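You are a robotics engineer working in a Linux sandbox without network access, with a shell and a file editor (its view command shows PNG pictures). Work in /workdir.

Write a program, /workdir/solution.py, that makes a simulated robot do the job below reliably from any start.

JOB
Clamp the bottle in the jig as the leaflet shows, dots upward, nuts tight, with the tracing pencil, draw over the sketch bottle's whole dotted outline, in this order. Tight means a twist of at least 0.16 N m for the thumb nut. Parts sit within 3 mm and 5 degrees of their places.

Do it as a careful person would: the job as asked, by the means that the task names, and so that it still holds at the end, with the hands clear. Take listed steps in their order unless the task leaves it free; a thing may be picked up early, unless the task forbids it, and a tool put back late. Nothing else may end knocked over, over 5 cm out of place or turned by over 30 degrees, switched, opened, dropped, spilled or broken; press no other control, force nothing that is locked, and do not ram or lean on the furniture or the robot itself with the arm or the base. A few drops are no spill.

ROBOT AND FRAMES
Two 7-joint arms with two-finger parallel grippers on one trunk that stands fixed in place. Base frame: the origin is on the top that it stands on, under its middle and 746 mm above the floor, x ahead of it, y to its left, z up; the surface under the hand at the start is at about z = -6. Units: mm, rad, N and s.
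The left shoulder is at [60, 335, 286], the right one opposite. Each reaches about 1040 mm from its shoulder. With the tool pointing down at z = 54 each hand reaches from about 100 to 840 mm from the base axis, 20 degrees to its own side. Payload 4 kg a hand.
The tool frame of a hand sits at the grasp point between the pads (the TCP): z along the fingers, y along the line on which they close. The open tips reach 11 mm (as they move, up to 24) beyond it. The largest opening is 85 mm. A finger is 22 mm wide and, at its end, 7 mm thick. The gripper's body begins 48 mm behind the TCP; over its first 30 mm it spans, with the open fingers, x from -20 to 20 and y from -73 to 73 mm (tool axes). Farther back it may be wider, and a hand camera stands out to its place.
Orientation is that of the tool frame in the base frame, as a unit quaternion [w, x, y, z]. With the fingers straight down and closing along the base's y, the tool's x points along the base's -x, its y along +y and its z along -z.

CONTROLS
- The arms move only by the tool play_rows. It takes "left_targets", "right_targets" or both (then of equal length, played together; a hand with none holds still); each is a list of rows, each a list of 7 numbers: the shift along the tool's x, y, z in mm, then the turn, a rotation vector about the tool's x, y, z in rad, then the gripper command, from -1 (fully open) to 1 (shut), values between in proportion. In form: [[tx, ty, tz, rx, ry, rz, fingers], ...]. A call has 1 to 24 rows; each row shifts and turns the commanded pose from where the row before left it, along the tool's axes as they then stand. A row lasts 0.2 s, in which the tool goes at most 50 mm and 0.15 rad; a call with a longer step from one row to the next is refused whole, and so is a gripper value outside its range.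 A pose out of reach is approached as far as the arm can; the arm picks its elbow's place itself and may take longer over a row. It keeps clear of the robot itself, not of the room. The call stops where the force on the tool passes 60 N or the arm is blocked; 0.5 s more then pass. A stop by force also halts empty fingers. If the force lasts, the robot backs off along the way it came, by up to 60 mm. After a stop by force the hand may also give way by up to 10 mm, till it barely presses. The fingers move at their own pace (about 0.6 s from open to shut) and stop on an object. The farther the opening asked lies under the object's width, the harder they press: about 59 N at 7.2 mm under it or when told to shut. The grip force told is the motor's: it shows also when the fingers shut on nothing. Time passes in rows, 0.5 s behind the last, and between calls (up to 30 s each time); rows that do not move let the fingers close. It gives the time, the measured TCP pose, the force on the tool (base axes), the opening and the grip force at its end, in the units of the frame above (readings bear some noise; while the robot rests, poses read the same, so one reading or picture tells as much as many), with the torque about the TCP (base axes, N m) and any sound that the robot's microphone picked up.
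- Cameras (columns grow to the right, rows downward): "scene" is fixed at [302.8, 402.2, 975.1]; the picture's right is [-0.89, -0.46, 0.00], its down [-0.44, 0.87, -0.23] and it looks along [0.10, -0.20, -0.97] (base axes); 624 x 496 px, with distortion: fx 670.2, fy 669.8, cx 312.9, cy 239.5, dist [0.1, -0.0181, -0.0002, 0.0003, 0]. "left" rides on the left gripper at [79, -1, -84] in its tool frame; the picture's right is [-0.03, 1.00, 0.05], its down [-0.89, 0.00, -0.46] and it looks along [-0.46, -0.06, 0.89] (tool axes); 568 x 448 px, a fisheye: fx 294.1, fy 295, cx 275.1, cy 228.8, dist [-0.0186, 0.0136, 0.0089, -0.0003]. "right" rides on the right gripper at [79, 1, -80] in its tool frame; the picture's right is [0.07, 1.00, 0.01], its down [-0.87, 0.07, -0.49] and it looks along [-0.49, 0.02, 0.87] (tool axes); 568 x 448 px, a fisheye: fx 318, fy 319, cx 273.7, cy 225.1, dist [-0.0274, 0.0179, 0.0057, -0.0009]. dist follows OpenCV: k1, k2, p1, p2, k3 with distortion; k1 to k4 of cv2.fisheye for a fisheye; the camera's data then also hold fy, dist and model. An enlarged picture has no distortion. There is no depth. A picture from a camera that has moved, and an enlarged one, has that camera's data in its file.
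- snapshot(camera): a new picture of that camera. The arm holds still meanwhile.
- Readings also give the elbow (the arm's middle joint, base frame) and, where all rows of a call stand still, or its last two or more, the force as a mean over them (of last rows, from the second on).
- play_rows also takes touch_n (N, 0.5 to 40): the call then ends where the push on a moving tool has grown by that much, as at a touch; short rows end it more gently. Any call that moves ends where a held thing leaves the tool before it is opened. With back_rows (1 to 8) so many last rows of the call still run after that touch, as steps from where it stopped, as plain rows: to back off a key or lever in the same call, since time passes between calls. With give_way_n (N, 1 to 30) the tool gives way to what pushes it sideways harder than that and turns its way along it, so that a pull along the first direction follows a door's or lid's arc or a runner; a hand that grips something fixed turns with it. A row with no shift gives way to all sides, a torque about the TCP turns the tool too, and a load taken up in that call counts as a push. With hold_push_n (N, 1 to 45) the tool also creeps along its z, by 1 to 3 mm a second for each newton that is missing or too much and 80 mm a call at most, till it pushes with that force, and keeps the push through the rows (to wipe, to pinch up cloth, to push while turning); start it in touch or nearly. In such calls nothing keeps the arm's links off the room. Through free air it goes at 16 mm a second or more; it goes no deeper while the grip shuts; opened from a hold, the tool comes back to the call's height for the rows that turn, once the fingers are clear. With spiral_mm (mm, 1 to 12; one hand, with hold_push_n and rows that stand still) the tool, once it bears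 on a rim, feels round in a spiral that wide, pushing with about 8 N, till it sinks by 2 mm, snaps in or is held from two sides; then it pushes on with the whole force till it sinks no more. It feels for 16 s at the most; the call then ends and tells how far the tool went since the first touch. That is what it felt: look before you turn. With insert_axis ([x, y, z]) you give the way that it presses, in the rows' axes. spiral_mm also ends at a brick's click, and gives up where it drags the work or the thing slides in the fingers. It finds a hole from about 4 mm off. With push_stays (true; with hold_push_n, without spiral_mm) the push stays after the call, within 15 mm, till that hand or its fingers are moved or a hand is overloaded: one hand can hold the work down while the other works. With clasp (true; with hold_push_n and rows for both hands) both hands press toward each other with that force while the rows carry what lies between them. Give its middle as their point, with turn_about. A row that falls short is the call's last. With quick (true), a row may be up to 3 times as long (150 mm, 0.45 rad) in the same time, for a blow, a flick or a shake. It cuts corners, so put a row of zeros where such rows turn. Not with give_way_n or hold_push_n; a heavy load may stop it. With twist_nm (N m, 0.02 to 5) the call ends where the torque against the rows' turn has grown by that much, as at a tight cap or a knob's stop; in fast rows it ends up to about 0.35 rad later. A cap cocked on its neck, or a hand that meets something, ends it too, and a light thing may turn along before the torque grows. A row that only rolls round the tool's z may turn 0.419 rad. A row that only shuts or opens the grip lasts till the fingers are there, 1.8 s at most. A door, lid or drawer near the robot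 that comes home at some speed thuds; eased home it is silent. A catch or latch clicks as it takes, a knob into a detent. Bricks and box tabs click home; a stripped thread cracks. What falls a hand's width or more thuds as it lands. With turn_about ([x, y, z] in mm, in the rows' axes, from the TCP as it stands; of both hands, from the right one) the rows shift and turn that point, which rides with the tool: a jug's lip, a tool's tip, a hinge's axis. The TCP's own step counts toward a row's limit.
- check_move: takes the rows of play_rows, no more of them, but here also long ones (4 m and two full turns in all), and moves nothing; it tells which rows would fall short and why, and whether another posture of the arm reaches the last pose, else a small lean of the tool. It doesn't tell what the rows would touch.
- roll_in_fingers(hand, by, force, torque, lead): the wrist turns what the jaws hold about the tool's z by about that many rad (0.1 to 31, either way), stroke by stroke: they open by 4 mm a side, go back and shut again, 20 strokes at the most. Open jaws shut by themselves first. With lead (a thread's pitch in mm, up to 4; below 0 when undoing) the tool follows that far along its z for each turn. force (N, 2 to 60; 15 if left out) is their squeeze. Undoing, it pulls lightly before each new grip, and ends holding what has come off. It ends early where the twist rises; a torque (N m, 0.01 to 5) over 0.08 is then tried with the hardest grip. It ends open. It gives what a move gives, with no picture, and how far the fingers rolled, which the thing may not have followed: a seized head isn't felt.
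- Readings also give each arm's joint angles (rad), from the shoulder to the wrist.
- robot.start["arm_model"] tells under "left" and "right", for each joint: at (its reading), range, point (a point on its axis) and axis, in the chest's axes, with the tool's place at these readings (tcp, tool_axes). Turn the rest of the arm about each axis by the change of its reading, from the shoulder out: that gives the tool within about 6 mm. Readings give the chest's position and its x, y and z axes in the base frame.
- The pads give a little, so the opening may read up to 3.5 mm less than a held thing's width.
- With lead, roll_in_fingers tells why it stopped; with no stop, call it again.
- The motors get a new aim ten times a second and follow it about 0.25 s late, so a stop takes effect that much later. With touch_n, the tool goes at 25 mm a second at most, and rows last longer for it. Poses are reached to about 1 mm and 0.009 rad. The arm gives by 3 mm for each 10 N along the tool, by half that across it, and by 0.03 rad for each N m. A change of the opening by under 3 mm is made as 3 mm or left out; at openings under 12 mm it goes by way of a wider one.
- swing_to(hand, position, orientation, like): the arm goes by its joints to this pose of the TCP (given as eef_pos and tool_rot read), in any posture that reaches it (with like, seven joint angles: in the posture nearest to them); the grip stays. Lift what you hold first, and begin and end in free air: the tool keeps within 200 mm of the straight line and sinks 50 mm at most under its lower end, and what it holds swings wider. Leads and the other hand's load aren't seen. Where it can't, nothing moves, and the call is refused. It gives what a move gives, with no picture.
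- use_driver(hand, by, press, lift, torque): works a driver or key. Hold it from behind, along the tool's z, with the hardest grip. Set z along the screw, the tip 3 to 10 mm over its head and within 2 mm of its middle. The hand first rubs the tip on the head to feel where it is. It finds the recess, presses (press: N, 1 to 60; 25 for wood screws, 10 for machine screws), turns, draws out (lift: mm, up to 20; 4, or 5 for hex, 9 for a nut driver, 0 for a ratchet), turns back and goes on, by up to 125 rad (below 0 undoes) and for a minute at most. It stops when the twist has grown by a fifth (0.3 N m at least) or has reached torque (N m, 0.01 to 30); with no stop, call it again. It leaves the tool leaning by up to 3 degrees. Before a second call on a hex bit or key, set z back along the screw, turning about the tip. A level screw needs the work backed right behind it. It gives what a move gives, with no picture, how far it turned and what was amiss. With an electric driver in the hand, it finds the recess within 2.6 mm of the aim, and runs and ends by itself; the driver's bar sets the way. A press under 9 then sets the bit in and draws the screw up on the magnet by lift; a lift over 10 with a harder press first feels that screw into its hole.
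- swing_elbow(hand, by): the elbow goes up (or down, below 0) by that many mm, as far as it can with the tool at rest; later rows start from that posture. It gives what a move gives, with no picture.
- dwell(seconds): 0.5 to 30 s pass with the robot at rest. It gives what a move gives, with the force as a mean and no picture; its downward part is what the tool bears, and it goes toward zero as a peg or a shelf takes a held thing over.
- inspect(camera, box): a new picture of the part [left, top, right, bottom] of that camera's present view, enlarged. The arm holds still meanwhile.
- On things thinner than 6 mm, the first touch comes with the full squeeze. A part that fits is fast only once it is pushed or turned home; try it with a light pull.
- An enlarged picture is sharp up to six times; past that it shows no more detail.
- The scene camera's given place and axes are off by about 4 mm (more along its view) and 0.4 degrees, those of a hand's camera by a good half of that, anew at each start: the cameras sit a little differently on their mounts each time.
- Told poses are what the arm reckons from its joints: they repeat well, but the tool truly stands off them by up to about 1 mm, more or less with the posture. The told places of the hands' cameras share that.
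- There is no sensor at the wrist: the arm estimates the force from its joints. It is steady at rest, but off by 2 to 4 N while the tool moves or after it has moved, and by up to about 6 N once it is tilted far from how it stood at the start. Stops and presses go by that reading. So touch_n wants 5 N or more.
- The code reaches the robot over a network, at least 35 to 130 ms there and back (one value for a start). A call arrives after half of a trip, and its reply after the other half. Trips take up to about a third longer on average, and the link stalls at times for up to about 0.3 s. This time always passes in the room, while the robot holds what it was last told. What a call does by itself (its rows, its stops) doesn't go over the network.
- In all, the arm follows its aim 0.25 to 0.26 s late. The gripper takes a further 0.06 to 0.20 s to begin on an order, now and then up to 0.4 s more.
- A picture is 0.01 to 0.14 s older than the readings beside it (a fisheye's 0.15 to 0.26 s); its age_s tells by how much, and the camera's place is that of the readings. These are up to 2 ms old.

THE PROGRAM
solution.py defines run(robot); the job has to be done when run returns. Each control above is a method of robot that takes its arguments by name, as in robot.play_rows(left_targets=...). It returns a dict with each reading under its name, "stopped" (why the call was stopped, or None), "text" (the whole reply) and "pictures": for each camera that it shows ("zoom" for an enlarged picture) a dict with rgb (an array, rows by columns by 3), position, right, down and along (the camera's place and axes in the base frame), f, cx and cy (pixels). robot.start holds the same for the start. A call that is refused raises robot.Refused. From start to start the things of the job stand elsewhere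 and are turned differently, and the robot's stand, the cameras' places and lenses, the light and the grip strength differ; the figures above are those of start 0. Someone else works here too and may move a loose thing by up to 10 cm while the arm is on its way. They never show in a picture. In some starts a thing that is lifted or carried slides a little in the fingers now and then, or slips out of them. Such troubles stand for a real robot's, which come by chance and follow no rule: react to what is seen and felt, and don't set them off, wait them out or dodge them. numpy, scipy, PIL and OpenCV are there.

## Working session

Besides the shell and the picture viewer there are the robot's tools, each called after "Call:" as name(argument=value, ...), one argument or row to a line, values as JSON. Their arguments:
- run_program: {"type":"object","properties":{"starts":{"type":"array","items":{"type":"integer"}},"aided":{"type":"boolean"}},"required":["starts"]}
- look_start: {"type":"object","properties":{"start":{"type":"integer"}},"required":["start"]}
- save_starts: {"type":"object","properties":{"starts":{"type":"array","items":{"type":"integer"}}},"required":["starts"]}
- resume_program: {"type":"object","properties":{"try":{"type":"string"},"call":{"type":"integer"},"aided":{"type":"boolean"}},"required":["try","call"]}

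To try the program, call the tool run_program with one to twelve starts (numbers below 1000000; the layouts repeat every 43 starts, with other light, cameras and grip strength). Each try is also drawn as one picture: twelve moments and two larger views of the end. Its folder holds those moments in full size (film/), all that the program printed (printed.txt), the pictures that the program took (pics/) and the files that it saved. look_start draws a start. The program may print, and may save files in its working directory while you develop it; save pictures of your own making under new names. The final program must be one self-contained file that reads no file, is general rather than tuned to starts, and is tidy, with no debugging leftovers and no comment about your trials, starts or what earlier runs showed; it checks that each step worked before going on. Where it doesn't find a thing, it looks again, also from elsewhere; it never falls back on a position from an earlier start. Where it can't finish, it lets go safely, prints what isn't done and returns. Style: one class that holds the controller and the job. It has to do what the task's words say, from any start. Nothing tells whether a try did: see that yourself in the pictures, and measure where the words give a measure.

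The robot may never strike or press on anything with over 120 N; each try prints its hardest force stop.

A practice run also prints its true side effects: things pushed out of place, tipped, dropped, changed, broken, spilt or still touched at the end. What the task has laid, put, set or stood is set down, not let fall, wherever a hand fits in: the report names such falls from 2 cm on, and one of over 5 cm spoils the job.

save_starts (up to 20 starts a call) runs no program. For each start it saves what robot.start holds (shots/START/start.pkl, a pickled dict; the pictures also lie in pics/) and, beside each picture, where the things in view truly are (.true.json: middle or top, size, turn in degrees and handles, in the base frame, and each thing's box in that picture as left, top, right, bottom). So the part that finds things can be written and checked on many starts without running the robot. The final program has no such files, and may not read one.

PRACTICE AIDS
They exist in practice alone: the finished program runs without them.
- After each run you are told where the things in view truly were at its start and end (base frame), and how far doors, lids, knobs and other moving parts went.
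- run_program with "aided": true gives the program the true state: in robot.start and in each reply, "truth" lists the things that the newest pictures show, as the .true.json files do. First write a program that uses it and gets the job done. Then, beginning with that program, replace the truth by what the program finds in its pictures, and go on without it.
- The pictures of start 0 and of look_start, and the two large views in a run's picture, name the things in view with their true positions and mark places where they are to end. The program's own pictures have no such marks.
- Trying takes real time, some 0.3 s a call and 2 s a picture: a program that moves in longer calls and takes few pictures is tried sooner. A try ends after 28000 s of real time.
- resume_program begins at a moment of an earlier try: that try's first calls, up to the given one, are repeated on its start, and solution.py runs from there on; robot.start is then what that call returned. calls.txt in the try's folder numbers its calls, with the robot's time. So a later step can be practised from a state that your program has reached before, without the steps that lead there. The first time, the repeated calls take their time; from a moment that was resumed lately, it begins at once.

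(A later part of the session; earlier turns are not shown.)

```bash
cd /workdir && cat src/g_plan.py src/h_look.py
```

```text
    # ------------------------------------------------------------ planning and travel

    def kit_spheres(self, without=()):
        """Points on all things that stand on the table, as spheres."""
        points = [carried(pose, SHAPES[name]["skin"]) for name, pose in self.poses.items() if name not in without]
        radii = [8.0 if name == LEAFLET else 0.5 for name in self.poses if name not in without]
        return np.vstack([self.trunk, *[np.column_stack([p, np.full(len(p), r)]) for p, r in zip(points, radii)]])

    def other_arm(self, hand):
        return arm_spheres(self.arms[other(hand)], self.tool(other(hand)), self.reading[other(hand) + "_elbow"])

    def wall_room(self, stand):
        """How far, in mm, wrist and elbow keep from the walls behind and beside the leaflet, and from the shelf."""
        if LEAFLET not in self.poses:
            return np.inf
        wrist, elbow, shoulder = carried(inverse(self.poses[LEAFLET]), [stand[key] for key in ("wrist", "elbow", "shoulder")])
        side = max(620, shoulder[0] + 40)
        return min(80 - wrist[1], max(170, shoulder[1]) - elbow[1], side - wrist[0], side + 40 - elbow[0],
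                   *[max(90 - y, 570 - z, x) for x, y, z in (wrist, elbow)])

    def margin(self, hand, tool, opening, spheres):
        """How comfortable a tool pose is: below 0 it can't be taken, and 30 is as good as any."""
        arm = self.arms[hand]
        stand = posture(arm, tool)
        margin = min(30, stand["spare"] - 4, 80 * (arm["limits"][6] - 0.08 - abs(stand["roll"])), self.wall_room(stand),
                     2 * (carried(tool, HAND_CORNERS)[:, 2].min() - self.table - 8))
        return margin if margin < 0 else min(margin, 4 * clearance(arm, tool, opening, spheres) - 2)

    def approach_margin(self, hand, tool, opening, spheres, rise):
        """The least margin on the way to a tool pose from rise mm above it or behind it."""
        tips = carried(inverse(self.poses[JIG]) @ tool, tip_corners(opening))
        margin = 30 if (tips[:, 2] > PLATE_TOP * (np.abs(tips[:, :2]) < [PLATE_END, PLATE_SIDE]).all(1)).all() else -1
        for pose in [shift(z=height) @ tool for height in (0, rise / 3, rise)] + [tool @ shift(z=-45)] * int(tool[2, 2] > -0.97):
            if margin >= 0:
                margin = min(margin, self.margin(hand, pose, opening, spheres))
        return margin

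    def doubt(self, hand, tool):
        """A cost for tool poses like those that have led nowhere in the present step."""
        gaps = [gap(at_height(tool, 0), at_height(pose, 0)) for tried, pose in self.spoilt if tried == hand]
        return sum(30 * max(0.15, 1 - angle) for distance, angle in gaps if distance < 70)

    def route(self, hand, goal, alone=False, tries=120):
        """Poses, one row apart, on a roomy way to a goal, or None; alone leaves the other arm out of account."""
        arm, start, kit = self.arms[hand], self.aims[hand], self.kit_spheres()
        neighbour = self.other_arm(hand)[:1 if alone else None]
        name, in_hand = self.held.get(hand, (None, None))
        hang = carried(in_hand, SHAPES[name]["skin"])[:, 2].max() if name else 25

        def rooms(tool):
            load = solid_clearance(SHAPES[name]["solids"], tool @ in_hand, np.vstack([kit, neighbour])) if name else 80
            stand = posture(arm, tool)
            return np.array([clearance(arm, tool, self.opening(hand), kit), load, 25 + self.wall_room(stand),
                             spheres_gap(arm_spheres(arm, tool, stand["elbow"]), neighbour) - 8,
                             10 * stand["spare"], 500 * (arm["limits"][6] - abs(stand["roll"]))])

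        ends = [(start, rooms(start) - 2), (goal, rooms(goal) - 2)]
        least, best, best_lack = np.minimum(ends[0][1], 0.4), None, np.inf
        if (ends[1][1] + 2 < least).any():
            return None
        for way in itertools.islice(ways(arm, start, goal, self.joints(hand)[6], self.table + 155 + hang), tries):
            lack = 0
            for tool in way[::-3] + way[-2::-3] + way[-3::-3]:
                wanted = np.minimum(*[room + 0.15 * gap(end, tool)[0] for end, room in ends]).clip(None, 22)
                room = rooms(tool)
                lack = max(lack, *(wanted - room)) if (room >= least).all() else np.inf
                if lack >= best_lack:
                    break
            else:
                best, best_lack = way, lack
            if best_lack < 1:
                break
        return best

    def travel(self, hand, goal):
        """Takes the hand through free air to a goal above the table; the other arm makes way."""
        self.busy, self.last_goal = hand, goal
        distance, angle = gap(self.aims[hand], goal)
        if distance < 15 and angle < 0.15:
            way = straight(self.aims[hand], goal, 30)
        else:
            way = self.route(hand, goal, alone=True)
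            if way:
                self.make_way(other(hand), swept(self.arms[hand], [self.aims[hand], *way[::2], goal, shift(z=-90) @ goal]))
            way = way and self.route(hand, goal)
        if not way:
            raise Trouble(f"there is no clear way for the {hand} hand")
        self.drive(hand, way)

    def drive(self, hand, way):
        for first in range(0, len(way), 12):
            stopped = self.follow(hand, way[first:first + 12])
            self.straighten(hand)
            self.check_hold(hand)
            if stopped:
                raise Trouble(f"the {hand} hand was stopped on its way")

    def straighten(self, hand, beyond=60.0):
        """Brings an elbow that has swung aside back up, as the plans expect it."""
        drop = posture(self.arms[hand], self.tool(hand))["elbow"] - self.reading[hand + "_elbow"]
        if norm(drop) > beyond:
            self.reading = self.robot.swing_elbow(hand=hand, by=float(max(drop[2], 10)))

    def waiting_places(self, hand):
        """Poses in which the hand can wait, each with a cost for how much of the work it crowds or hides."""
        arm, leaflet, kit = self.arms[hand], self.poses[LEAFLET], self.kit_spheres()
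        area = carried(leaflet, [(x, y, 20) for x in np.linspace(-420, 440, 16) for y in np.linspace(-420, -10, 8)])
        eye = self.lens("scene")["pose"][:3, 3]
        rays = unit(area - eye)
        for azimuth, (radius, height) in itertools.product(np.linspace(-2.6, 2.6, 27), (TUCKED, (320, 250), (450, 250), (600, 380))):
            x, y = arm["shoulder"][:2] + radius * np.array([np.cos(azimuth), np.sin(azimuth)])
            place = pointing_down(x, y, self.table + height, azimuth)
            if self.wall_room(posture(arm, place)) > 0 and clearance(arm, place, 85, kit) > 30:
                spheres = swept(arm, [place])
                hides = (norm(np.cross(rays[:, None], spheres[:, :3] - eye)) < spheres[:, 3]).any(1).mean()
                yield hides + 2 * np.mean(norm(area[:, :2] - [x, y]) < 240) - min(abs(y), 550) / 1500 + (height + radius) / 2000, place

    def make_way(self, hand, needed, room=55.0):
        """Takes the hand to a waiting place, unless it is well clear of the spheres that the other arm needs."""
        arm, now = self.arms[hand], self.tool(hand)
        if spheres_gap(arm_spheres(arm, now, self.reading[hand + "_elbow"]), needed) >= room:
            return
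        options = [(cost + 0.1 * max(0, room + 15 - spheres_gap(swept(arm, [place]), needed)) + gap(now, place)[0] / 8000, place)
                   for cost, place in self.waiting_places(hand)]
        for _, place in sorted(options, key=lambda option: option[0]):
            if gap(now, place)[0] < 20:
                return
            way = self.route(hand, place, tries=12)
            if way:
                self.drive(hand, way)
                return

    def seats(self, name):
        """The poses that a part may take in the jig, and how far above them its way in begins."""
        crosswise = (np.pi / 2, -np.pi / 2)
        if name in NUTS:
            side = HOLE_OFFSET * NUT_SIDES[name]
            poses, rise = [flat_pose(STUD_X, side, THREAD_TOP, a) for a in np.arange(12) * np.pi / 6], 30
        else:
            poses, rise = {
                BELLY_CHOCK: ([flat_pose(PEG_X, 0, PLATE_TOP, a) for a in crosswise], 45),
                NECK_CHOCK: ([flat_pose(STUD_X, 0, PLATE_TOP, a) for a in crosswise], 95),
                BAR: ([flat_pose(STUD_X, 0, BAR_IN_JIG, a) for a in crosswise], 55),
                BOTTLE: ([shift(-1, 0, BOTTLE_IN_JIG)], 75),
                PENCIL: ([flat_pose(33, 0, BOTTLE_IN_JIG + 20, a) for a in np.arange(12) * np.pi / 6], 50),
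            }[name]
        return [self.poses[JIG] @ pose for pose in poses], rise

    def plan(self, name, pose, grips, places, rise=45, touched=(), hands=HANDS):
        """The best way to bring a thing from a pose, or in the hand that has it, to one of the places.

        Touched are the things that it meets there. A plan has a merit, and if there is a way, all else about it.
        """
        holder = self.holder(name) if pose is None else None
        if holder:
            grips, hands = [(0, inverse(self.held[holder][1]), self.opening(holder))], [holder]
        around, beside = self.kit_spheres(without=[name, HOLDERS.get(name)]), self.kit_spheres(without=[name, *touched])
        best = dict(merit=-np.inf)
        for (cost, grip, width), hand in itertools.product(grips, hands):
            cost += 0 if holder else 3 * (hand != self.busy) + self.doubt(hand, pose @ grip)
            if 30 - cost <= best["merit"]:
                continue
            taking, gape = (30, 0) if holder else max(
                (self.approach_margin(hand, pose @ grip, width + gape, around, 45) * share, gape) for gape, share in ((20, 1), (9, 0.6)))
            for place in places:
                if taking < 0 or taking - cost <= best["merit"]:
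                    break
                margin = min(taking, self.approach_margin(hand, place @ grip, width + 10, beside, rise))
                merit = margin - cost - self.doubt(hand, place @ grip)
                if margin >= 0 and merit > best["merit"]:
                    best = dict(merit=merit, hand=hand, grip=grip, width=width, gape=gape, place=place)
        return best

    def plan_seat(self, name, pose=None, hands=HANDS):
        """The best way to bring a thing to its seat in the jig, which takes one of its usual grips."""
        pose, grips = self.poses.get(name) if pose is None else pose, SHAPES[name]["grips"]
        if pose is None:
            grip = inverse(self.held[self.holder(name)][1])
            if not any(np.less(gap(grip, usual), (12, 0.25)).all() for _, usual, _ in grips):
                return dict(merit=-np.inf)
        return self.plan(name, pose, grips, *self.seats(name), [JIG, *self.fitted], hands)

    def free_spots(self, name):
        """Spots among the things, where the table is sure to be, with room for one of them; the handiest first."""
        around = self.kit_spheres(without=[name])
        around = around[around[:, 2] < 200]
        spread = hull([point[:2] for point in [pose[:3, 3] for pose in self.poses.values()] + list(self.trunk[self.trunk[:, 2] < 1])
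                       + list(carried(self.poses[LEAFLET], grid((-300, 300), (-250, 0), [0])))])
        spots = grid(np.arange(-300, 800, 20), np.arange(-600, 600, 20))
        spots = spots[(spots @ spread[:, :2].T + spread[:, 2]).max(1) < 0]
        room = (cdist(spots, around[:, :2]) - around[:, 3]).min(1) - SHAPES[name]["radius"]
        order, chosen = np.argsort(norm(spots - HANDY) - 4 * room.clip(None, 80)), []
        for spot in spots[order][room[order] > 20]:
            if all(norm(spot - earlier) > 90 for earlier in chosen):
                chosen.append(spot)
        return chosen[:10]

    def plan_relay(self, name):
        """A way to a spot from which a thing can go on to the jig, or else onto its end, from which it can be righted."""
        pose, shape = self.poses.get(name), SHAPES[name]
        upright = pose is not None and pose[2, 2] > 0.95
        grips = shape["grips"] + ([] if pose is None or name == PENCIL and upright else turning_grips(name, pose))
        if name == PENCIL:
            places = [self.poses[PENCIL_BLOCK] @ flat_pose(0, 0, PENCIL_IN_BLOCK, yaw) for yaw in np.arange(32) * np.pi / 16]
            return self.plan(name, pose, grips, [] if upright else places, touched=[PENCIL_BLOCK])
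        ends = np.unique([side * np.pi / 2 * axis for axis, _, _ in shape.get("pinches", []) if not axis[2] for side in (1, -1)], axis=0)
        for rotations, spot in itertools.product(([0 * X], [] if upright else ends), self.free_spots(name)):
            places = [flat_pose(*spot, self.table, yaw) @ resting(name, rotation)
                      for yaw in np.arange(8) * np.pi / 4 for rotation in rotations]
            while places:
                plan = self.plan(name, pose, grips, places)
                if "hand" in plan and (rotations is ends or "hand" in self.plan_seat(name, plan["place"])):
                    return plan
                places = [place for place in places if place is not plan.get("place", place)]
        return dict(merit=-np.inf)

    def holds(self, hand, spots):
        """Poses in which a hand can press on one of the spots, each with its merit and the spheres that the arm needs."""
        arm, kit = self.arms[hand], self.kit_spheres()
        for spot in spots:
            frame = self.poses[JIG] @ shift(*spot)
            around = kit[(kit[:, 2] + kit[:, 3] > frame[2, 3] + 2) & (norm(kit[:, :3] - frame[:3, 3]) > 10)]
            for cost, pose in pressing_poses():
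                tool, margin = frame @ pose, 30 if spot[1] * pose[1, 2] < 14 else -1
                for stop in (tool, shift(z=12) @ tool, drawn_back(tool)):
                    margin = margin if margin < 0 else min(margin, self.margin(hand, stop, 0, around))
                if margin >= 0:
                    merit = min(margin, clearance(arm, tool, 0, self.trunk)) - cost - 30
                    yield merit, tool, swept(arm, [tool, drawn_back(tool)])

    def plan_with_hold(self, hand, ways_to_work, spots):
        """The best way for a hand to work while the other one presses on one of the spots, and that hand's poses for it.

        The ways come best first, each as a merit, poses in the jig's frame, and spheres for the arm and for what it holds.
        """
        best, holds = dict(merit=-np.inf), None
        for working, poses, needed, load in ways_to_work:
            if working <= best["merit"] + 2:
                break
            holds = list(self.holds(other(hand), spots)) if holds is None else holds
            padded = needed + np.outer((needed[:, 2] - self.table - 150).clip(0, 300) / 20, [0, 0, 0, 1])
            rooms = [(merit, spheres_gap(spheres, padded), tool) for merit, tool, spheres in holds if working + merit > best["merit"] - 10]
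            merits = sorted(((min(merit, 2 * room - 30), tool) for merit, room, tool in rooms
                             if room > 0 and solid_clearance(hand_solids(0), tool, load) > 4), key=lambda option: -option[0])
            if merits and working + merits[0][0] > best["merit"]:
                best = dict(merit=working + merits[0][0], hand=hand, poses=poses,
                            holds=[inverse(self.poses[JIG]) @ tool for _, tool in merits[:40]])
        return best

    def strokes(self, hand, name):
        """Ways for a hand to turn a nut; the poses lie along one stroke."""
        arm, jig, around = self.arms[hand], self.poses[JIG], self.kit_spheres(without=[JIG, *self.fitted])
        on_nut = shift(STUD_X, HOLE_OFFSET * NUT_SIDES[name], NUT_IN_JIG) @ SHAPES[name]["grips"][0][1]
        middle = -arm["roll_sense"] * posture(arm, jig @ on_nut)["roll"]
        poses = [on_nut @ turn((middle + 0.3 * step) * Z) for step in range(-8, 9)]
        margins = [self.approach_margin(hand, jig @ pose, 36, around, 22) for pose in poses]
        options = [(min(margins[first:first + steps + 1]) - cost - 1.2 * abs(first + steps / 2 - 8)
                    - self.doubt(hand, jig @ poses[first]), poses[first:first + steps + 1])
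                   for steps, cost in ((8, 0), (4, 9), (2, 22)) for first in range(17 - steps)
                   if min(margins[first:first + steps + 1]) >= 0]
        elbow, aside = posture(arm, jig @ on_nut)["elbow"], unit(np.cross(Z, (jig @ on_nut)[:3, 3] - arm["shoulder"]))
        for merit, stroke in sorted(options, key=lambda option: -option[0]):
            swings = (20 + 6 * len(stroke)) * np.linspace(-1, 1, len(stroke))
            needed = [arm_spheres(arm, jig @ pose, elbow + swing * aside) for pose, swing in zip(stroke, swings)]
            yield merit, stroke, np.vstack(needed[::2]), []

    def slants(self, hand, grip):
        """Ways for a hand to draw with the pencil in a grip; the poses bound the drawing, and the last lies above it."""
        arm, jig, around = self.arms[hand], self.poses[JIG], self.kit_spheres(without=[JIG, PENCIL, *self.fitted])
        options = []
        for along, across, spin in itertools.product((0, -0.25, 0.25, -0.5, 0.5), (0, -0.2, 0.2), np.arange(12) * np.pi / 6):
            pencil = turn(np.array([across, along, 0])) @ turn(spin * Z)
            poses = [shift(*point) @ pencil @ grip for point in DRAWING_BOUNDS]
            margin = min(self.margin(hand, jig @ pose, SHAPES[PENCIL]["width"], around) for pose in poses)
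            if margin >= 0:
                glance = np.arccos(unit((pencil @ grip @ self.mounts[hand])[:3, 3])[2])
                cost = 30 * along ** 2 + 25 * abs(across) + 40 * max(0, glance - 0.55) + self.doubt(hand, jig @ poses[-1])
                options.append((margin - cost, poses, pencil[:3, 2]))
        for merit, poses, axis in sorted(options, key=lambda option: -option[0]):
            load = [(*carried(jig, point + height * axis), radius) for point in DRAWING_BOUNDS
                    for height, radius in ((0, 1), (8, 2), (16, 4), (26, 4), (38, 9), (50, 9))]
            yield merit, poses, swept(arm, [jig @ pose for pose in poses]), np.array(load)

    def plan_screwing(self, name):
        """The best way to tighten a nut. A hold on the bottle comes first, as it also keeps that from creeping round."""
        best = dict(merit=-np.inf)
        for spots, hand in itertools.product((BOTTLE_SPOTS[:1], PLATE_SPOTS), sorted(HANDS, key=lambda hand: hand != self.busy)):
            if best["merit"] < (-15 if spots is PLATE_SPOTS else 15):
                best = max(best, self.plan_with_hold(hand, self.strokes(hand, name), spots), key=lambda plan: plan["merit"])
        return best

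    def plan_drawing(self, hand, grip):
        return self.plan_with_hold(hand, self.slants(hand, grip), BOTTLE_SPOTS)

    # ------------------------------------------------------------ close looks

    def bodies(self, without):
        """The solids and poses of the things that may screen another one."""
        poses = dict(self.poses, **{name: self.tool(hand) @ pose for hand, (name, pose) in self.held.items()})
        return [(SHAPES[name]["solids"], pose) for name, pose in poses.items() if name not in (without, REST)]

    def riders(self, name):
        """The things that move along with one."""
        held_by = HOLDERS.get(name)
        together = held_by in self.poses and name in self.poses and gap(self.poses[held_by], self.poses[name])[0] < 20
        return self.fitted if name == JIG else [held_by] if together else []

    def move_record(self, name, pose):
        """Notes a thing's new pose, and that of what has moved along."""
        change = pose @ inverse(self.poses.get(name, pose))
        for part in self.riders(name):
            if name == JIG or abs(pose[2, 3] - self.poses[name][2, 3]) < 8:
                self.poses[part] = change @ self.poses[part]
        if name in HOLDERS:
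            self.poses.setdefault(HOLDERS[name], pose @ shift(z=-PENCIL_IN_BLOCK * (name == PENCIL)))
        if name == JIG:
            self.table = pose[2, 3]
        self.poses[name] = pose

    def sight(self, hand, name, details=(), tilt=0.0):
        """Fits a thing close to where it is thought to be; tells whether it is there."""
        shape, others = SHAPES[name], self.bodies(name)
        view = self.enlarge(hand, carried(self.poses[name], shape["skin"]), 14)
        pose, support = fit_near(name, self.poses[name], view, others, 11, tilt) if view else (self.poses[name], 0)
        self.note("sight", name, round(support, 2), (inverse(self.poses[name]) @ pose)[:3, 3], np.degrees(rotation_vector(inverse(self.poses[name]) @ pose)))
        if support < 0.45:
            return False
        closer = self.enlarge(hand, carried(pose, details)) if len(details) else None
        if closer:
            pose, _ = refine_pose(shape, pose, [closer], pose @ shift(*np.mean(details, 0)), [0.5, 0.5, 0, 0, 0, 0.002],
                                  others, reaches=(1.0, 0.8))
        self.move_record(name, pose)
        return True

    def watch(self, hand, name, details=()):
        """Looks at a thing till it is seen at rest; tells whether it is still about where it was thought to be."""
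        first, last = self.poses[name], None
        for _ in range(6):
            self.rest(0.7)
            if not self.sight(hand, name, details if last is not None else ()):
                self.search(name)
                return False
            if last is not None and gap(last, self.poses[name])[0] < 1.0:
                break
            last = self.poses[name]
        return gap(first, self.poses[name])[0] < 14

    def look_down_on(self, point, distance=215.0, aside=15.0):
        """Brings a hand's camera over a point, which then lies by aside mm toward the fingers; gives that hand."""
        kit, options = self.kit_spheres(), []
        for hand, yaw, lean, share in itertools.product(HANDS, np.arange(12) * np.pi / 6, (0, 0.3), (1, 0.85)):
            tool = pointing_down(0, 0, 0, yaw) @ turn(lean * Y)
            wanted = shift(*(point + share * distance * Z - carried(tool, self.mounts[hand][:3, 3] - aside * X))) @ tool
            tool = within_reach(self.arms[hand], wanted)
            margin = self.margin(hand, tool, self.opening(hand), kit)
            cost = 4 * (hand != self.busy) + 2 * gap(tool, self.aims[hand])[1] + 10 * lean - 30 * share + 0.3 * gap(tool, wanted)[0]
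            options.append((margin - 200 * (margin < 0) - cost - self.doubt(hand, tool), hand, tool))
        _, hand, tool = max(options, key=lambda option: option[:2])
        self.travel(hand, tool)
        self.rest()
        return hand

    def measure_jig(self):
        """Measures the jig from above; gives the hand that looks at it."""
        for _ in range(3):
            hand = self.look_down_on(carried(self.poses[JIG], (-10, 0, BOTTLE_IN_JIG)), 250, 45)
            if self.watch(hand, JIG):
                return hand
        raise Trouble("the jig base isn't at rest")

    def nut_height(self, hand, name):
        """How far above the clamp bar a nut sits on its stud, or None if it isn't seen there."""
        shape, others = SHAPES[name], self.bodies(name)
        pose = self.poses[JIG] @ shift(STUD_X, HOLE_OFFSET * NUT_SIDES[name], NUT_IN_JIG + 4)
        view = self.enlarge(hand, carried(pose, shape["skin"]), 14)
        if view:
            pose = search_pose(shape, pose, [view], pose, [0, 0, 9, 0, 0, 0], others)
            pose, support = refine_pose(shape, pose, [view], pose, [0.05, 0.05, 3, 0, 0, 0], others)
            self.note("nut", support, (inverse(self.poses[JIG]) @ pose)[:3, 3])
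            if support > 0.4:
                self.poses[name] = pose
                return (pose - self.poses[JIG])[2, 3] - NUT_IN_JIG
        return None

    def check_hold(self, hand):
        if hand in self.held and self.opening(hand) < SHAPES[self.held[hand][0]]["width"] * 0.35:
            name, in_hand = self.held.pop(hand)
            self.lost[name] = self.tool(hand) @ in_hand
            raise Trouble(f"the {name} slipped out of the fingers")

    def fit_in_hand(self, hand, least=0.45):
        """Finds how the held thing sits in the fingers."""
        self.check_hold(hand)
        name, expected = self.held[hand]
        shape = SHAPES[name]
        view = self.enlarge(hand, carried(self.tool(hand) @ expected, shape["skin"]), 10)
        tool, fits = view["tool"], []
        small = name in (*NUTS, PENCIL)
        for spans in ([1.5, 0, 0 if small else 1.5, 0, 0.02, 0], [10, 0, 10, 0, 0.2, 0]):
            pose = search_pose(shape, tool @ expected, [view], tool, spans)
            fits.append(refine_pose(shape, pose, [view], tool, [2, 1, 0.05 if small else 2, 0.01, 0.03, 0.01]))
        pose, support = fits[fits[1][1] > fits[0][1] + 0.08]
        self.note("in hand", name, [round(f[1], 2) for f in fits], (inverse(tool) @ pose)[:3, 3] - expected[:3, 3], np.degrees(rotation_vector(inverse(tool) @ pose @ inverse(expected))))
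        if support < least:
            raise Trouble(f"the {name} doesn't sit in the fingers as it should")
        if support > 0.45:
            self.held[hand] = name, inverse(tool) @ pose
```

```bash
cd /workdir && cat src/h_search.py src/i_job.py
```

```text
    # ------------------------------------------------------------ finding things

    def find_leaflet(self):
        """Finds the leaflet, which also tells where the walls are. Till then the hands only draw in and turn."""
        views = []
        for least in (0.55, 0.5, 0.4):
            views += [self.snapshot(camera) for camera in ("scene", *HANDS)]
            score, pose = spot_leaflet(views, self.table)
            self.note("leaflet", score, pose[:3, 3], np.degrees(yaw_of(pose)))
            if score > least:
                self.poses[LEAFLET] = pose @ shift(y=-6)
                return
            for hand in HANDS:
                drawn_in = at_radius(self.arms[hand], at_height(self.aims[hand], 370), 300)
                self.move(hand, at_height(self.aims[hand], 370), touch_n=15)
                self.move(hand, drawn_in @ turn(-0.4 * self.arms[hand]["roll_sense"] * self.joints(hand)[6] * Z), touch_n=15)
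            self.rest()
        raise Trouble("the leaflet isn't found")

    def is_vacant(self, name, pose):
        """Whether a thing can be at a pose: before the leaflet, in nothing else, and off the table only by something."""
        points = carried(pose, core(name))
        depth = max([depth_in(SHAPES[part], carried(inverse(place), points)).max() for part, place in self.poses.items()
                     if part not in (name, LEAFLET, HOLDERS.get(name), *self.riders(name))], default=-np.inf)
        aloft = carried(pose, SHAPES[name]["skin"])[:, 2].min() > self.table + 17
        return depth < 1 and (depth > -25 or not aloft) and carried(inverse(self.poses[LEAFLET]), points)[:, 1].mean() < 0

    def recognise(self, hand, name, poses, count):
        """Of the first vacant poses, the one that enlarged views bear out best, with its support."""
        shape, others, views, best = SHAPES[name], self.bodies(name), [], (-np.inf, None, 0.0)
        for pose in itertools.islice(filter(partial(self.is_vacant, name), poses), count):
            skin = carried(pose, shape["skin"])
            view = next((view for view in views if in_picture(view, project(view, skin)).all()), None)
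            if view is None and len(views) < 4:
                view = self.enlarge(hand, skin, 20)
                views += [view] if view else []
            if view:
                pose, support = fit_near(name, pose, view, others, 5)
                edges = len(edge_profiles(shape, pose, [view], pose, 1, others)[0])
                self.note("  try", name, round(support, 2), edges, pose[:3, 3], pose[2, :3], view["file"])
                best = max(best, ((support - 0.5) * np.sqrt(edges), pose, support), key=lambda option: option[0])
        return best[1:]

    def identify(self, view, name, middle, upsets):
        """Looks for a thing round a middle in a hand's view; tells whether it was found."""
        view, poses, best = dict(view, screens=self.bodies(name)), [], (None, 0.0)
        for upset in range(upsets + 1):
            poses = poses[:2] + list(itertools.islice(spot(name, upset, view, middle, (260, 180, 90)[upset]), 60))
            if upset >= min(upsets, 1):
                best = max(best, self.recognise(view["camera"], name, poses, (3, 12, 40)[upset]), key=lambda fit: fit[1])
            if best[1] > 0.72:
                break
        self.note("identify", name, round(best[1], 2))
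        if best[1] > 0.58:
            self.move_record(name, best[0])
            self.lost.pop(name, None)
        return best[1] > 0.58

    def search(self, *names):
        """Looks for things from one place after another, each time where they are likeliest to be."""
        area = grid(np.arange(-640, 660, 40), np.arange(-640, 0, 40), [0])
        chance = 0.05 + (np.abs(area[:, :2] - [15, -290]) < [450, 220]).all(1)
        area, missing = carried(at_height(self.poses[LEAFLET], self.table), area), list(names)
        last = self.lost.get(names[0], self.poses.get(names[0]))
        if last is not None:
            chance += 3000 * np.exp(-norm(area[:, :2] - last[:2, 3]) / 45)
        for look in range(16):
            if look == 6:
                chance += self.hints(missing[0], area) * chance.sum()
            middle = area[(np.exp(-(cdist(area, area) / 190) ** 2) @ chance).argmax()]
            chance *= 1 - 0.5 * (norm(area - middle) < 130)
            try:
                view = self.snapshot(self.look_down_on(middle, 380, 90))
            except Trouble:
                continue
            finally:
                self.spoilt.append((self.busy, self.last_goal))
            self.note("look", self.busy, middle, view["file"])
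            self.calibrate(self.busy)
            missing = [name for name in missing if not self.identify(view, name, middle, 2 if name in self.lost else int(look > 7))]
            if not missing:
                return
            clear = np.mean([in_sight(view, area[None] + offset)[0][0] for offset in grid((-40, 40), (-40, 40), [0])], 0)
            chance *= 1 - 0.92 * clear ** 2 * (np.abs(area - middle).max(1) < 230)
        raise Trouble(f"the {missing[0]} isn't found")

    def hints(self, name, area):
        """Which points of the area lie by something that the scene camera might take for a thing."""
        view = self.snapshot("scene")
        poses = [pose for upset in (0, 1) for pose in
                 itertools.islice(filter(partial(self.is_vacant, name), spot(name, upset, view, area.mean(0), 600)), 2)]
        return sum(norm(area - pose[:3, 3]) < 60 for pose in poses)

    def survey(self):
        """Finds the leaflet, the kit and the table's height."""
        for hand in HANDS:
            self.calibrate(hand)
        if LEAFLET not in self.poses:
            self.find_leaflet()
        missing = [name for name in KIT if name not in self.poses]
        if missing:
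            self.search(*missing)
        self.measure_jig()
        for name in KIT:
            usual = self.table + stances(name, 0)[0][0][2, 3]
            if abs(self.poses[name][2, 3] - usual) < 8:
                self.move_record(name, at_height(self.poses[name], usual))

    # ------------------------------------------------------------ taking and setting down

    def settle(self, hand, goal, within=0.3):
        """Moves to a goal close by. The joints stick in very small moves, so it backs off before each correction."""
        for _ in range(5):
            self.move(hand, goal, 12)
            self.rest()
            if norm((goal - self.tool(hand))[:3, 3] * [1, 1, 0.4]) < within:
                return
            self.move(hand, shift(1.2, 1.2, 2) @ goal)
        self.move(hand, goal)

    def wriggle(self, hand, width, force=8.0):
        """Presses the held thing down in a small spiral till it slips on."""
        self.play(hand, [[0.0] * 6 + [self.grips[hand]]] * 2, hold_push_n=force, spiral_mm=width,
                  insert_axis=[float(v) for v in -self.tool(hand)[2, :3]])
        self.aims[hand] = self.tool(hand)

    def feel(self, hand, goal, force=10.0):
        """Moves slowly toward a goal till something is touched; gives how far above the goal the tool ends."""
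        self.move(hand, goal, 4, touch_n=force)
        return self.tool(hand)[2, 3] - goal[2, 3]

    def rise(self, hand, height, step=15.0):
        self.move(hand, within_reach(self.arms[hand], shift(z=height) @ self.aims[hand], 4), step)

    def take(self, name, plan):
        """Picks a thing up as planned, unless it turns out to have moved."""
        hand, grip, width = plan["hand"], plan["grip"], plan["width"]
        self.set_fingers(hand, width + plan["gape"])
        self.travel(hand, within_reach(self.arms[hand], shift(z=15) @ self.poses[name] @ grip @ shift(z=-70)))
        if not self.watch(hand, name):
            return
        goal = self.poses[name] @ grip
        for pose in (goal @ shift(z=-45), goal):
            self.feel(hand, pose)
            if gap(self.tool(hand), pose)[0] > 3.5:
                self.move(hand, self.tool(hand) @ shift(z=-50), 10)
                raise Trouble(f"something is in the way of the {name}")
        self.settle(hand, goal, 0.35 if name in NUTS else 0.8)
        self.set_fingers(hand, 0)
        self.rest()
        if abs(self.opening(hand) - width) > 3:
            self.set_fingers(hand, width + plan["gape"])
            self.rise(hand, 60)
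            raise Trouble(f"the fingers missed the {name}")
        self.held[hand] = name, inverse(self.tool(hand)) @ self.poses.pop(name)
        self.rise(hand, 45, 8)
        self.check_hold(hand)

    def fetch(self, name, planner):
        """Gets a thing into a hand in a grip that the planner can use, by way of other places if need be; gives the plan."""
        for _ in range(14):
            if name in self.lost:
                self.search(name)
            hand, plan = self.holder(name), planner()
            if hand and "hand" in plan:
                return plan
            if "hand" not in plan:
                plan = self.plan_relay(name)
                self.note("relay", name, plan["merit"], plan.get("place", np.eye(4))[:3, 2:].T.ravel())
            self.note("plan", name, plan["merit"], plan.get("hand"), plan.get("gape"))
            if "hand" not in plan:
                self.shift_jig(planner)
            elif not hand:
                self.take(name, plan)
            elif name == PENCIL:
                self.put_pencil_back()
            else:
                self.set_down(hand, plan["place"])
        raise Trouble(f"the {name} couldn't be picked up")

    def set_down(self, hand, place):
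        self.travel(hand, shift(z=45) @ place @ inverse(self.held[hand][1]))
        self.fit_in_hand(hand, 0)
        self.feel(hand, shift(z=-5) @ place @ inverse(self.held[hand][1]), 6)
        self.let_go(hand)

    def shift_jig(self, planner):
        raise Trouble("no room")

    def let_go(self, hand, clear=60.0):
        self.check_hold(hand)
        name, in_hand = self.held.pop(hand)
        self.poses[name] = self.tool(hand) @ in_hand
        self.set_fingers(hand, self.opening(hand) + 10)
        self.rise(hand, clear, 10)

    def holding_at(self, hand, seat):
        """The tool pose that brings the held thing to a pose in the jig's frame."""
        return self.poses[JIG] @ seat @ inverse(self.held[hand][1])

    def bring_over(self, hand, seat, height, details=()):
        """Measures the jig and the held thing, and brings that to the height above the table, over its seat."""
        over = at_height(seat, height)
        for _ in range(3):
            tool = shift(z=70) @ self.holding_at(hand, over)
            spheres = np.vstack([self.kit_spheres(), self.other_arm(hand)])
            lookouts = [within_reach(self.arms[hand], shift(z=max(0, 60 - height)) @ tool @ shift(y=y)) for y in (-35, 35)]
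            self.travel(hand, max(lookouts, key=lambda pose: self.margin(hand, pose, self.opening(hand), spheres)))
            if self.watch(hand, JIG, details):
                break
        else:
            raise Trouble("the jig base isn't at rest")
        self.fit_in_hand(hand)
        above = self.holding_at(hand, over)
        self.move(hand, within_reach(self.arms[hand], at_height(above, self.aims[hand][2, 3] - 10)), 20)
        self.feel(hand, shift(z=8) @ above)
        self.fit_in_hand(hand)
        self.settle(hand, self.holding_at(hand, over))

    # ------------------------------------------------------------ building the jig

    def mount(self, name):
        """Sets a chock, the bottle, the clamp bar or a nut in its place."""
        if name in self.fitted:
            return
        if name in self.lost and self.is_seated(self.measure_jig(), name):
            return
        plan = self.fetch(name, partial(self.plan_seat, name))
        hand, seat = plan["hand"], inverse(self.poses[JIG]) @ plan["place"]
        entry = {BELLY_CHOCK: PEG_TOP, BOTTLE: BOTTLE_IN_JIG + 22}.get(name, STUD_TOP)
        sides = [NUT_SIDES[name]] if name in NUTS else [] if name == BOTTLE else [-1, 1]
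        for _ in range(3):
            self.bring_over(hand, seat, entry + 4, [(seat[0, 3], side * HOLE_OFFSET, z) for side in sides for z in (entry - 16, entry)])
            if self.lower(hand, self.holding_at(hand, seat)):
                break
            self.move(hand, self.holding_at(hand, at_height(seat, entry + 15)), 4, touch_n=25)
        else:
            raise Trouble(f"the {name} doesn't go into its place")
        if name == BOTTLE:
            self.rise(hand, 1.5)
            self.move(hand, nudged(self.aims[hand], self.poses[JIG], [3, 0, 0, 0, 0, 0]), 1, pressing=True, touch_n=15)
        self.let_go(hand, 85)
        self.lost[name] = self.poses[name]
        if not (self.watch(hand, JIG) and self.is_seated(hand, name) or self.is_seated(self.measure_jig(), name)):
            raise Trouble(f"the {name} doesn't sit in its place")

    def is_seated(self, hand, name):
        """Looks whether a part sits in its place in the jig, and notes it as fitted or as lost."""
        seat = self.poses[name] = self.seats(name)[0][0]
        if name in NUTS:
            height = self.nut_height(hand, name)
            seated = height is not None and height < THREAD_TOP - NUT_IN_JIG + 3.5
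        else:
            seated = self.sight(hand, name, tilt=0.03) and np.less(gap(seat, self.poses[name]), (7 if name == BOTTLE else 2.7, 0.07)).all()
        if seated:
            self.fitted.append(name)
        del (self.lost if seated else self.poses)[name]
        return seated

    def lower(self, hand, goal):
        """Lowers the held thing onto its seat, easing it over edges that catch; tells whether it got there."""
        left, before = self.feel(hand, shift(z=-3) @ goal, 8) - 3, np.inf
        self.check_hold(hand)
        while 3.5 < left < before - 2:
            self.wriggle(hand, 1.5)
            self.check_hold(hand)
            left, before = (self.tool(hand) - goal)[2, 3], left
        self.note("left", left, self.force(hand))
        return left <= 3.5

    @contextmanager
    def holding_down(self, hand, holds):
        """Presses on the work meanwhile: the base is so light that it turns with a nut, and the bottle follows the pencil."""
        self.set_fingers(hand, 0)
        for hold in holds:
            goal = self.poses[JIG] @ hold
            start, way = self.aims[hand], self.route(hand, drawn_back(goal), tries=40)
            if not way:
                continue
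            self.drive(hand, way)
            try:
                self.move(hand, shift(z=12) @ goal, 10, touch_n=10)
                if self.feel(hand, shift(z=-6) @ goal, 8) < 10:
                    self.move(hand, shift(z=-7) @ self.tool(hand), 3, pressing=True)
                    self.note("hold", self.force(hand), (self.tool(hand) - goal)[:3, 3])
                    yield
                    return
            finally:
                self.move(hand, shift(z=12) @ goal, 4)
                self.drive(hand, [*straight(self.aims[hand], way[-1], 15), *way[-2::-1], start])
        raise Trouble("the jig can't be held down")

    def twist(self, hand):
        """The last joint's angle, and the torque about the upright that the arm reads there."""
        return self.joints(hand)[6], self.reading[hand + "_torque"][2]

    def reach_nut(self, hand, name, stroke):
        goal = self.poses[JIG] @ stroke[0]
        self.set_fingers(hand, 36)
        if any(self.feel(hand, shift(z=height) @ goal) > 3 for height in (22, 0)):
            raise Trouble(f"something is in the way of the {name}")
        self.settle(hand, goal)

    def grip_nut(self, hand, name, first, opening):
        self.set_fingers(hand, 36)
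        self.move(hand, first)
        self.straighten(hand, 130)
        self.set_fingers(hand, opening)
        if abs(self.opening(hand) - SHAPES[name]["width"]) > 2.5:
            raise Trouble(f"the {name} isn't between the fingers")

    def run_down(self, hand, name, stroke, angle):
        """Turns a loose nut by up to an angle."""
        first, last = self.poses[JIG] @ stroke[0], shift(z=-0.8) @ self.poses[JIG] @ stroke[-1]
        for _ in range(int(angle / gap(first, last)[1])):
            self.grip_nut(hand, name, first, 19)
            if self.move(hand, last, pressing=True, twist_nm=0.7):
                self.note("early stop")
                break
        self.set_fingers(hand, 36)

    def tighten(self, hand, name, stroke):
        """Turns a nut in small steps till it resists well over TIGHT; gives that twist.

        The arm's torque reading depends on the wrist's angle, so a stroke with open fingers gives its zero.
        """
        first = self.poses[JIG] @ stroke[0]
        steps = straight(first, self.poses[JIG] @ stroke[-1], 30, 0.101)
        idle, twists = [], []
        for pose in steps:
            self.move(hand, pose)
            idle.append(self.twist(hand))
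        self.note("idle", np.array(idle).T)
        while len(twists) < 200:
            self.grip_nut(hand, name, first, 0)
            for pose in steps:
                self.move(hand, pose, pressing=True)
                angle, torque = self.twist(hand)
                twists.append(torque - np.interp(angle, *np.transpose(sorted(idle))))
                for count, share in ((4, 1.8), (12, 1.25)):
                    if len(twists) >= count and np.mean(twists[-count:]) > share * TIGHT:
                        self.note("twists", np.array(twists))
                        return np.mean(twists[-count:])
        self.note("twists", np.array(twists))
        raise Trouble(f"the {name} doesn't come tight")

    def screw(self, name):
        """Runs a nut down its stud and tightens it."""
        plan = self.plan_screwing(name)
        if "hand" not in plan:
            raise Trouble(f"there is no room to turn the {name}")
        hand, stroke = plan["hand"], plan["poses"]
        self.note("screw", hand, plan["merit"], len(stroke), plan["holds"][0][:3, 3])
        self.set_fingers(hand, 44)
        self.travel(hand, within_reach(self.arms[hand], shift(z=75) @ self.poses[JIG] @ stroke[0]))
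        self.make_way(other(hand), swept(self.arms[hand], [self.poses[JIG] @ pose for pose in stroke]), 70)
        if not self.watch(hand, JIG):
            raise Trouble("the jig has moved")
        loose = self.nut_height(hand, name)
        if loose is None:
            raise Trouble(f"the {name} isn't seen on its stud")
        self.reach_nut(hand, name, stroke)
        self.move(hand, self.poses[JIG] @ stroke[len(stroke) // 2])
        self.straighten(hand, 30)
        with self.holding_down(other(hand), plan["holds"]):
            try:
                self.run_down(hand, name, stroke, 2 * np.pi * (min(loose, THREAD_TOP - NUT_IN_JIG) - 0.7) / LEAD)
                twist = self.tighten(hand, name, stroke[2:7] if len(stroke) > 5 else stroke)
            finally:
                self.set_fingers(hand, 36)
                self.move(hand, self.poses[JIG] @ stroke[len(stroke) // 2])
        self.rise(hand, 75)
        self.note("tight", twist, self.nut_height(hand, name))
```

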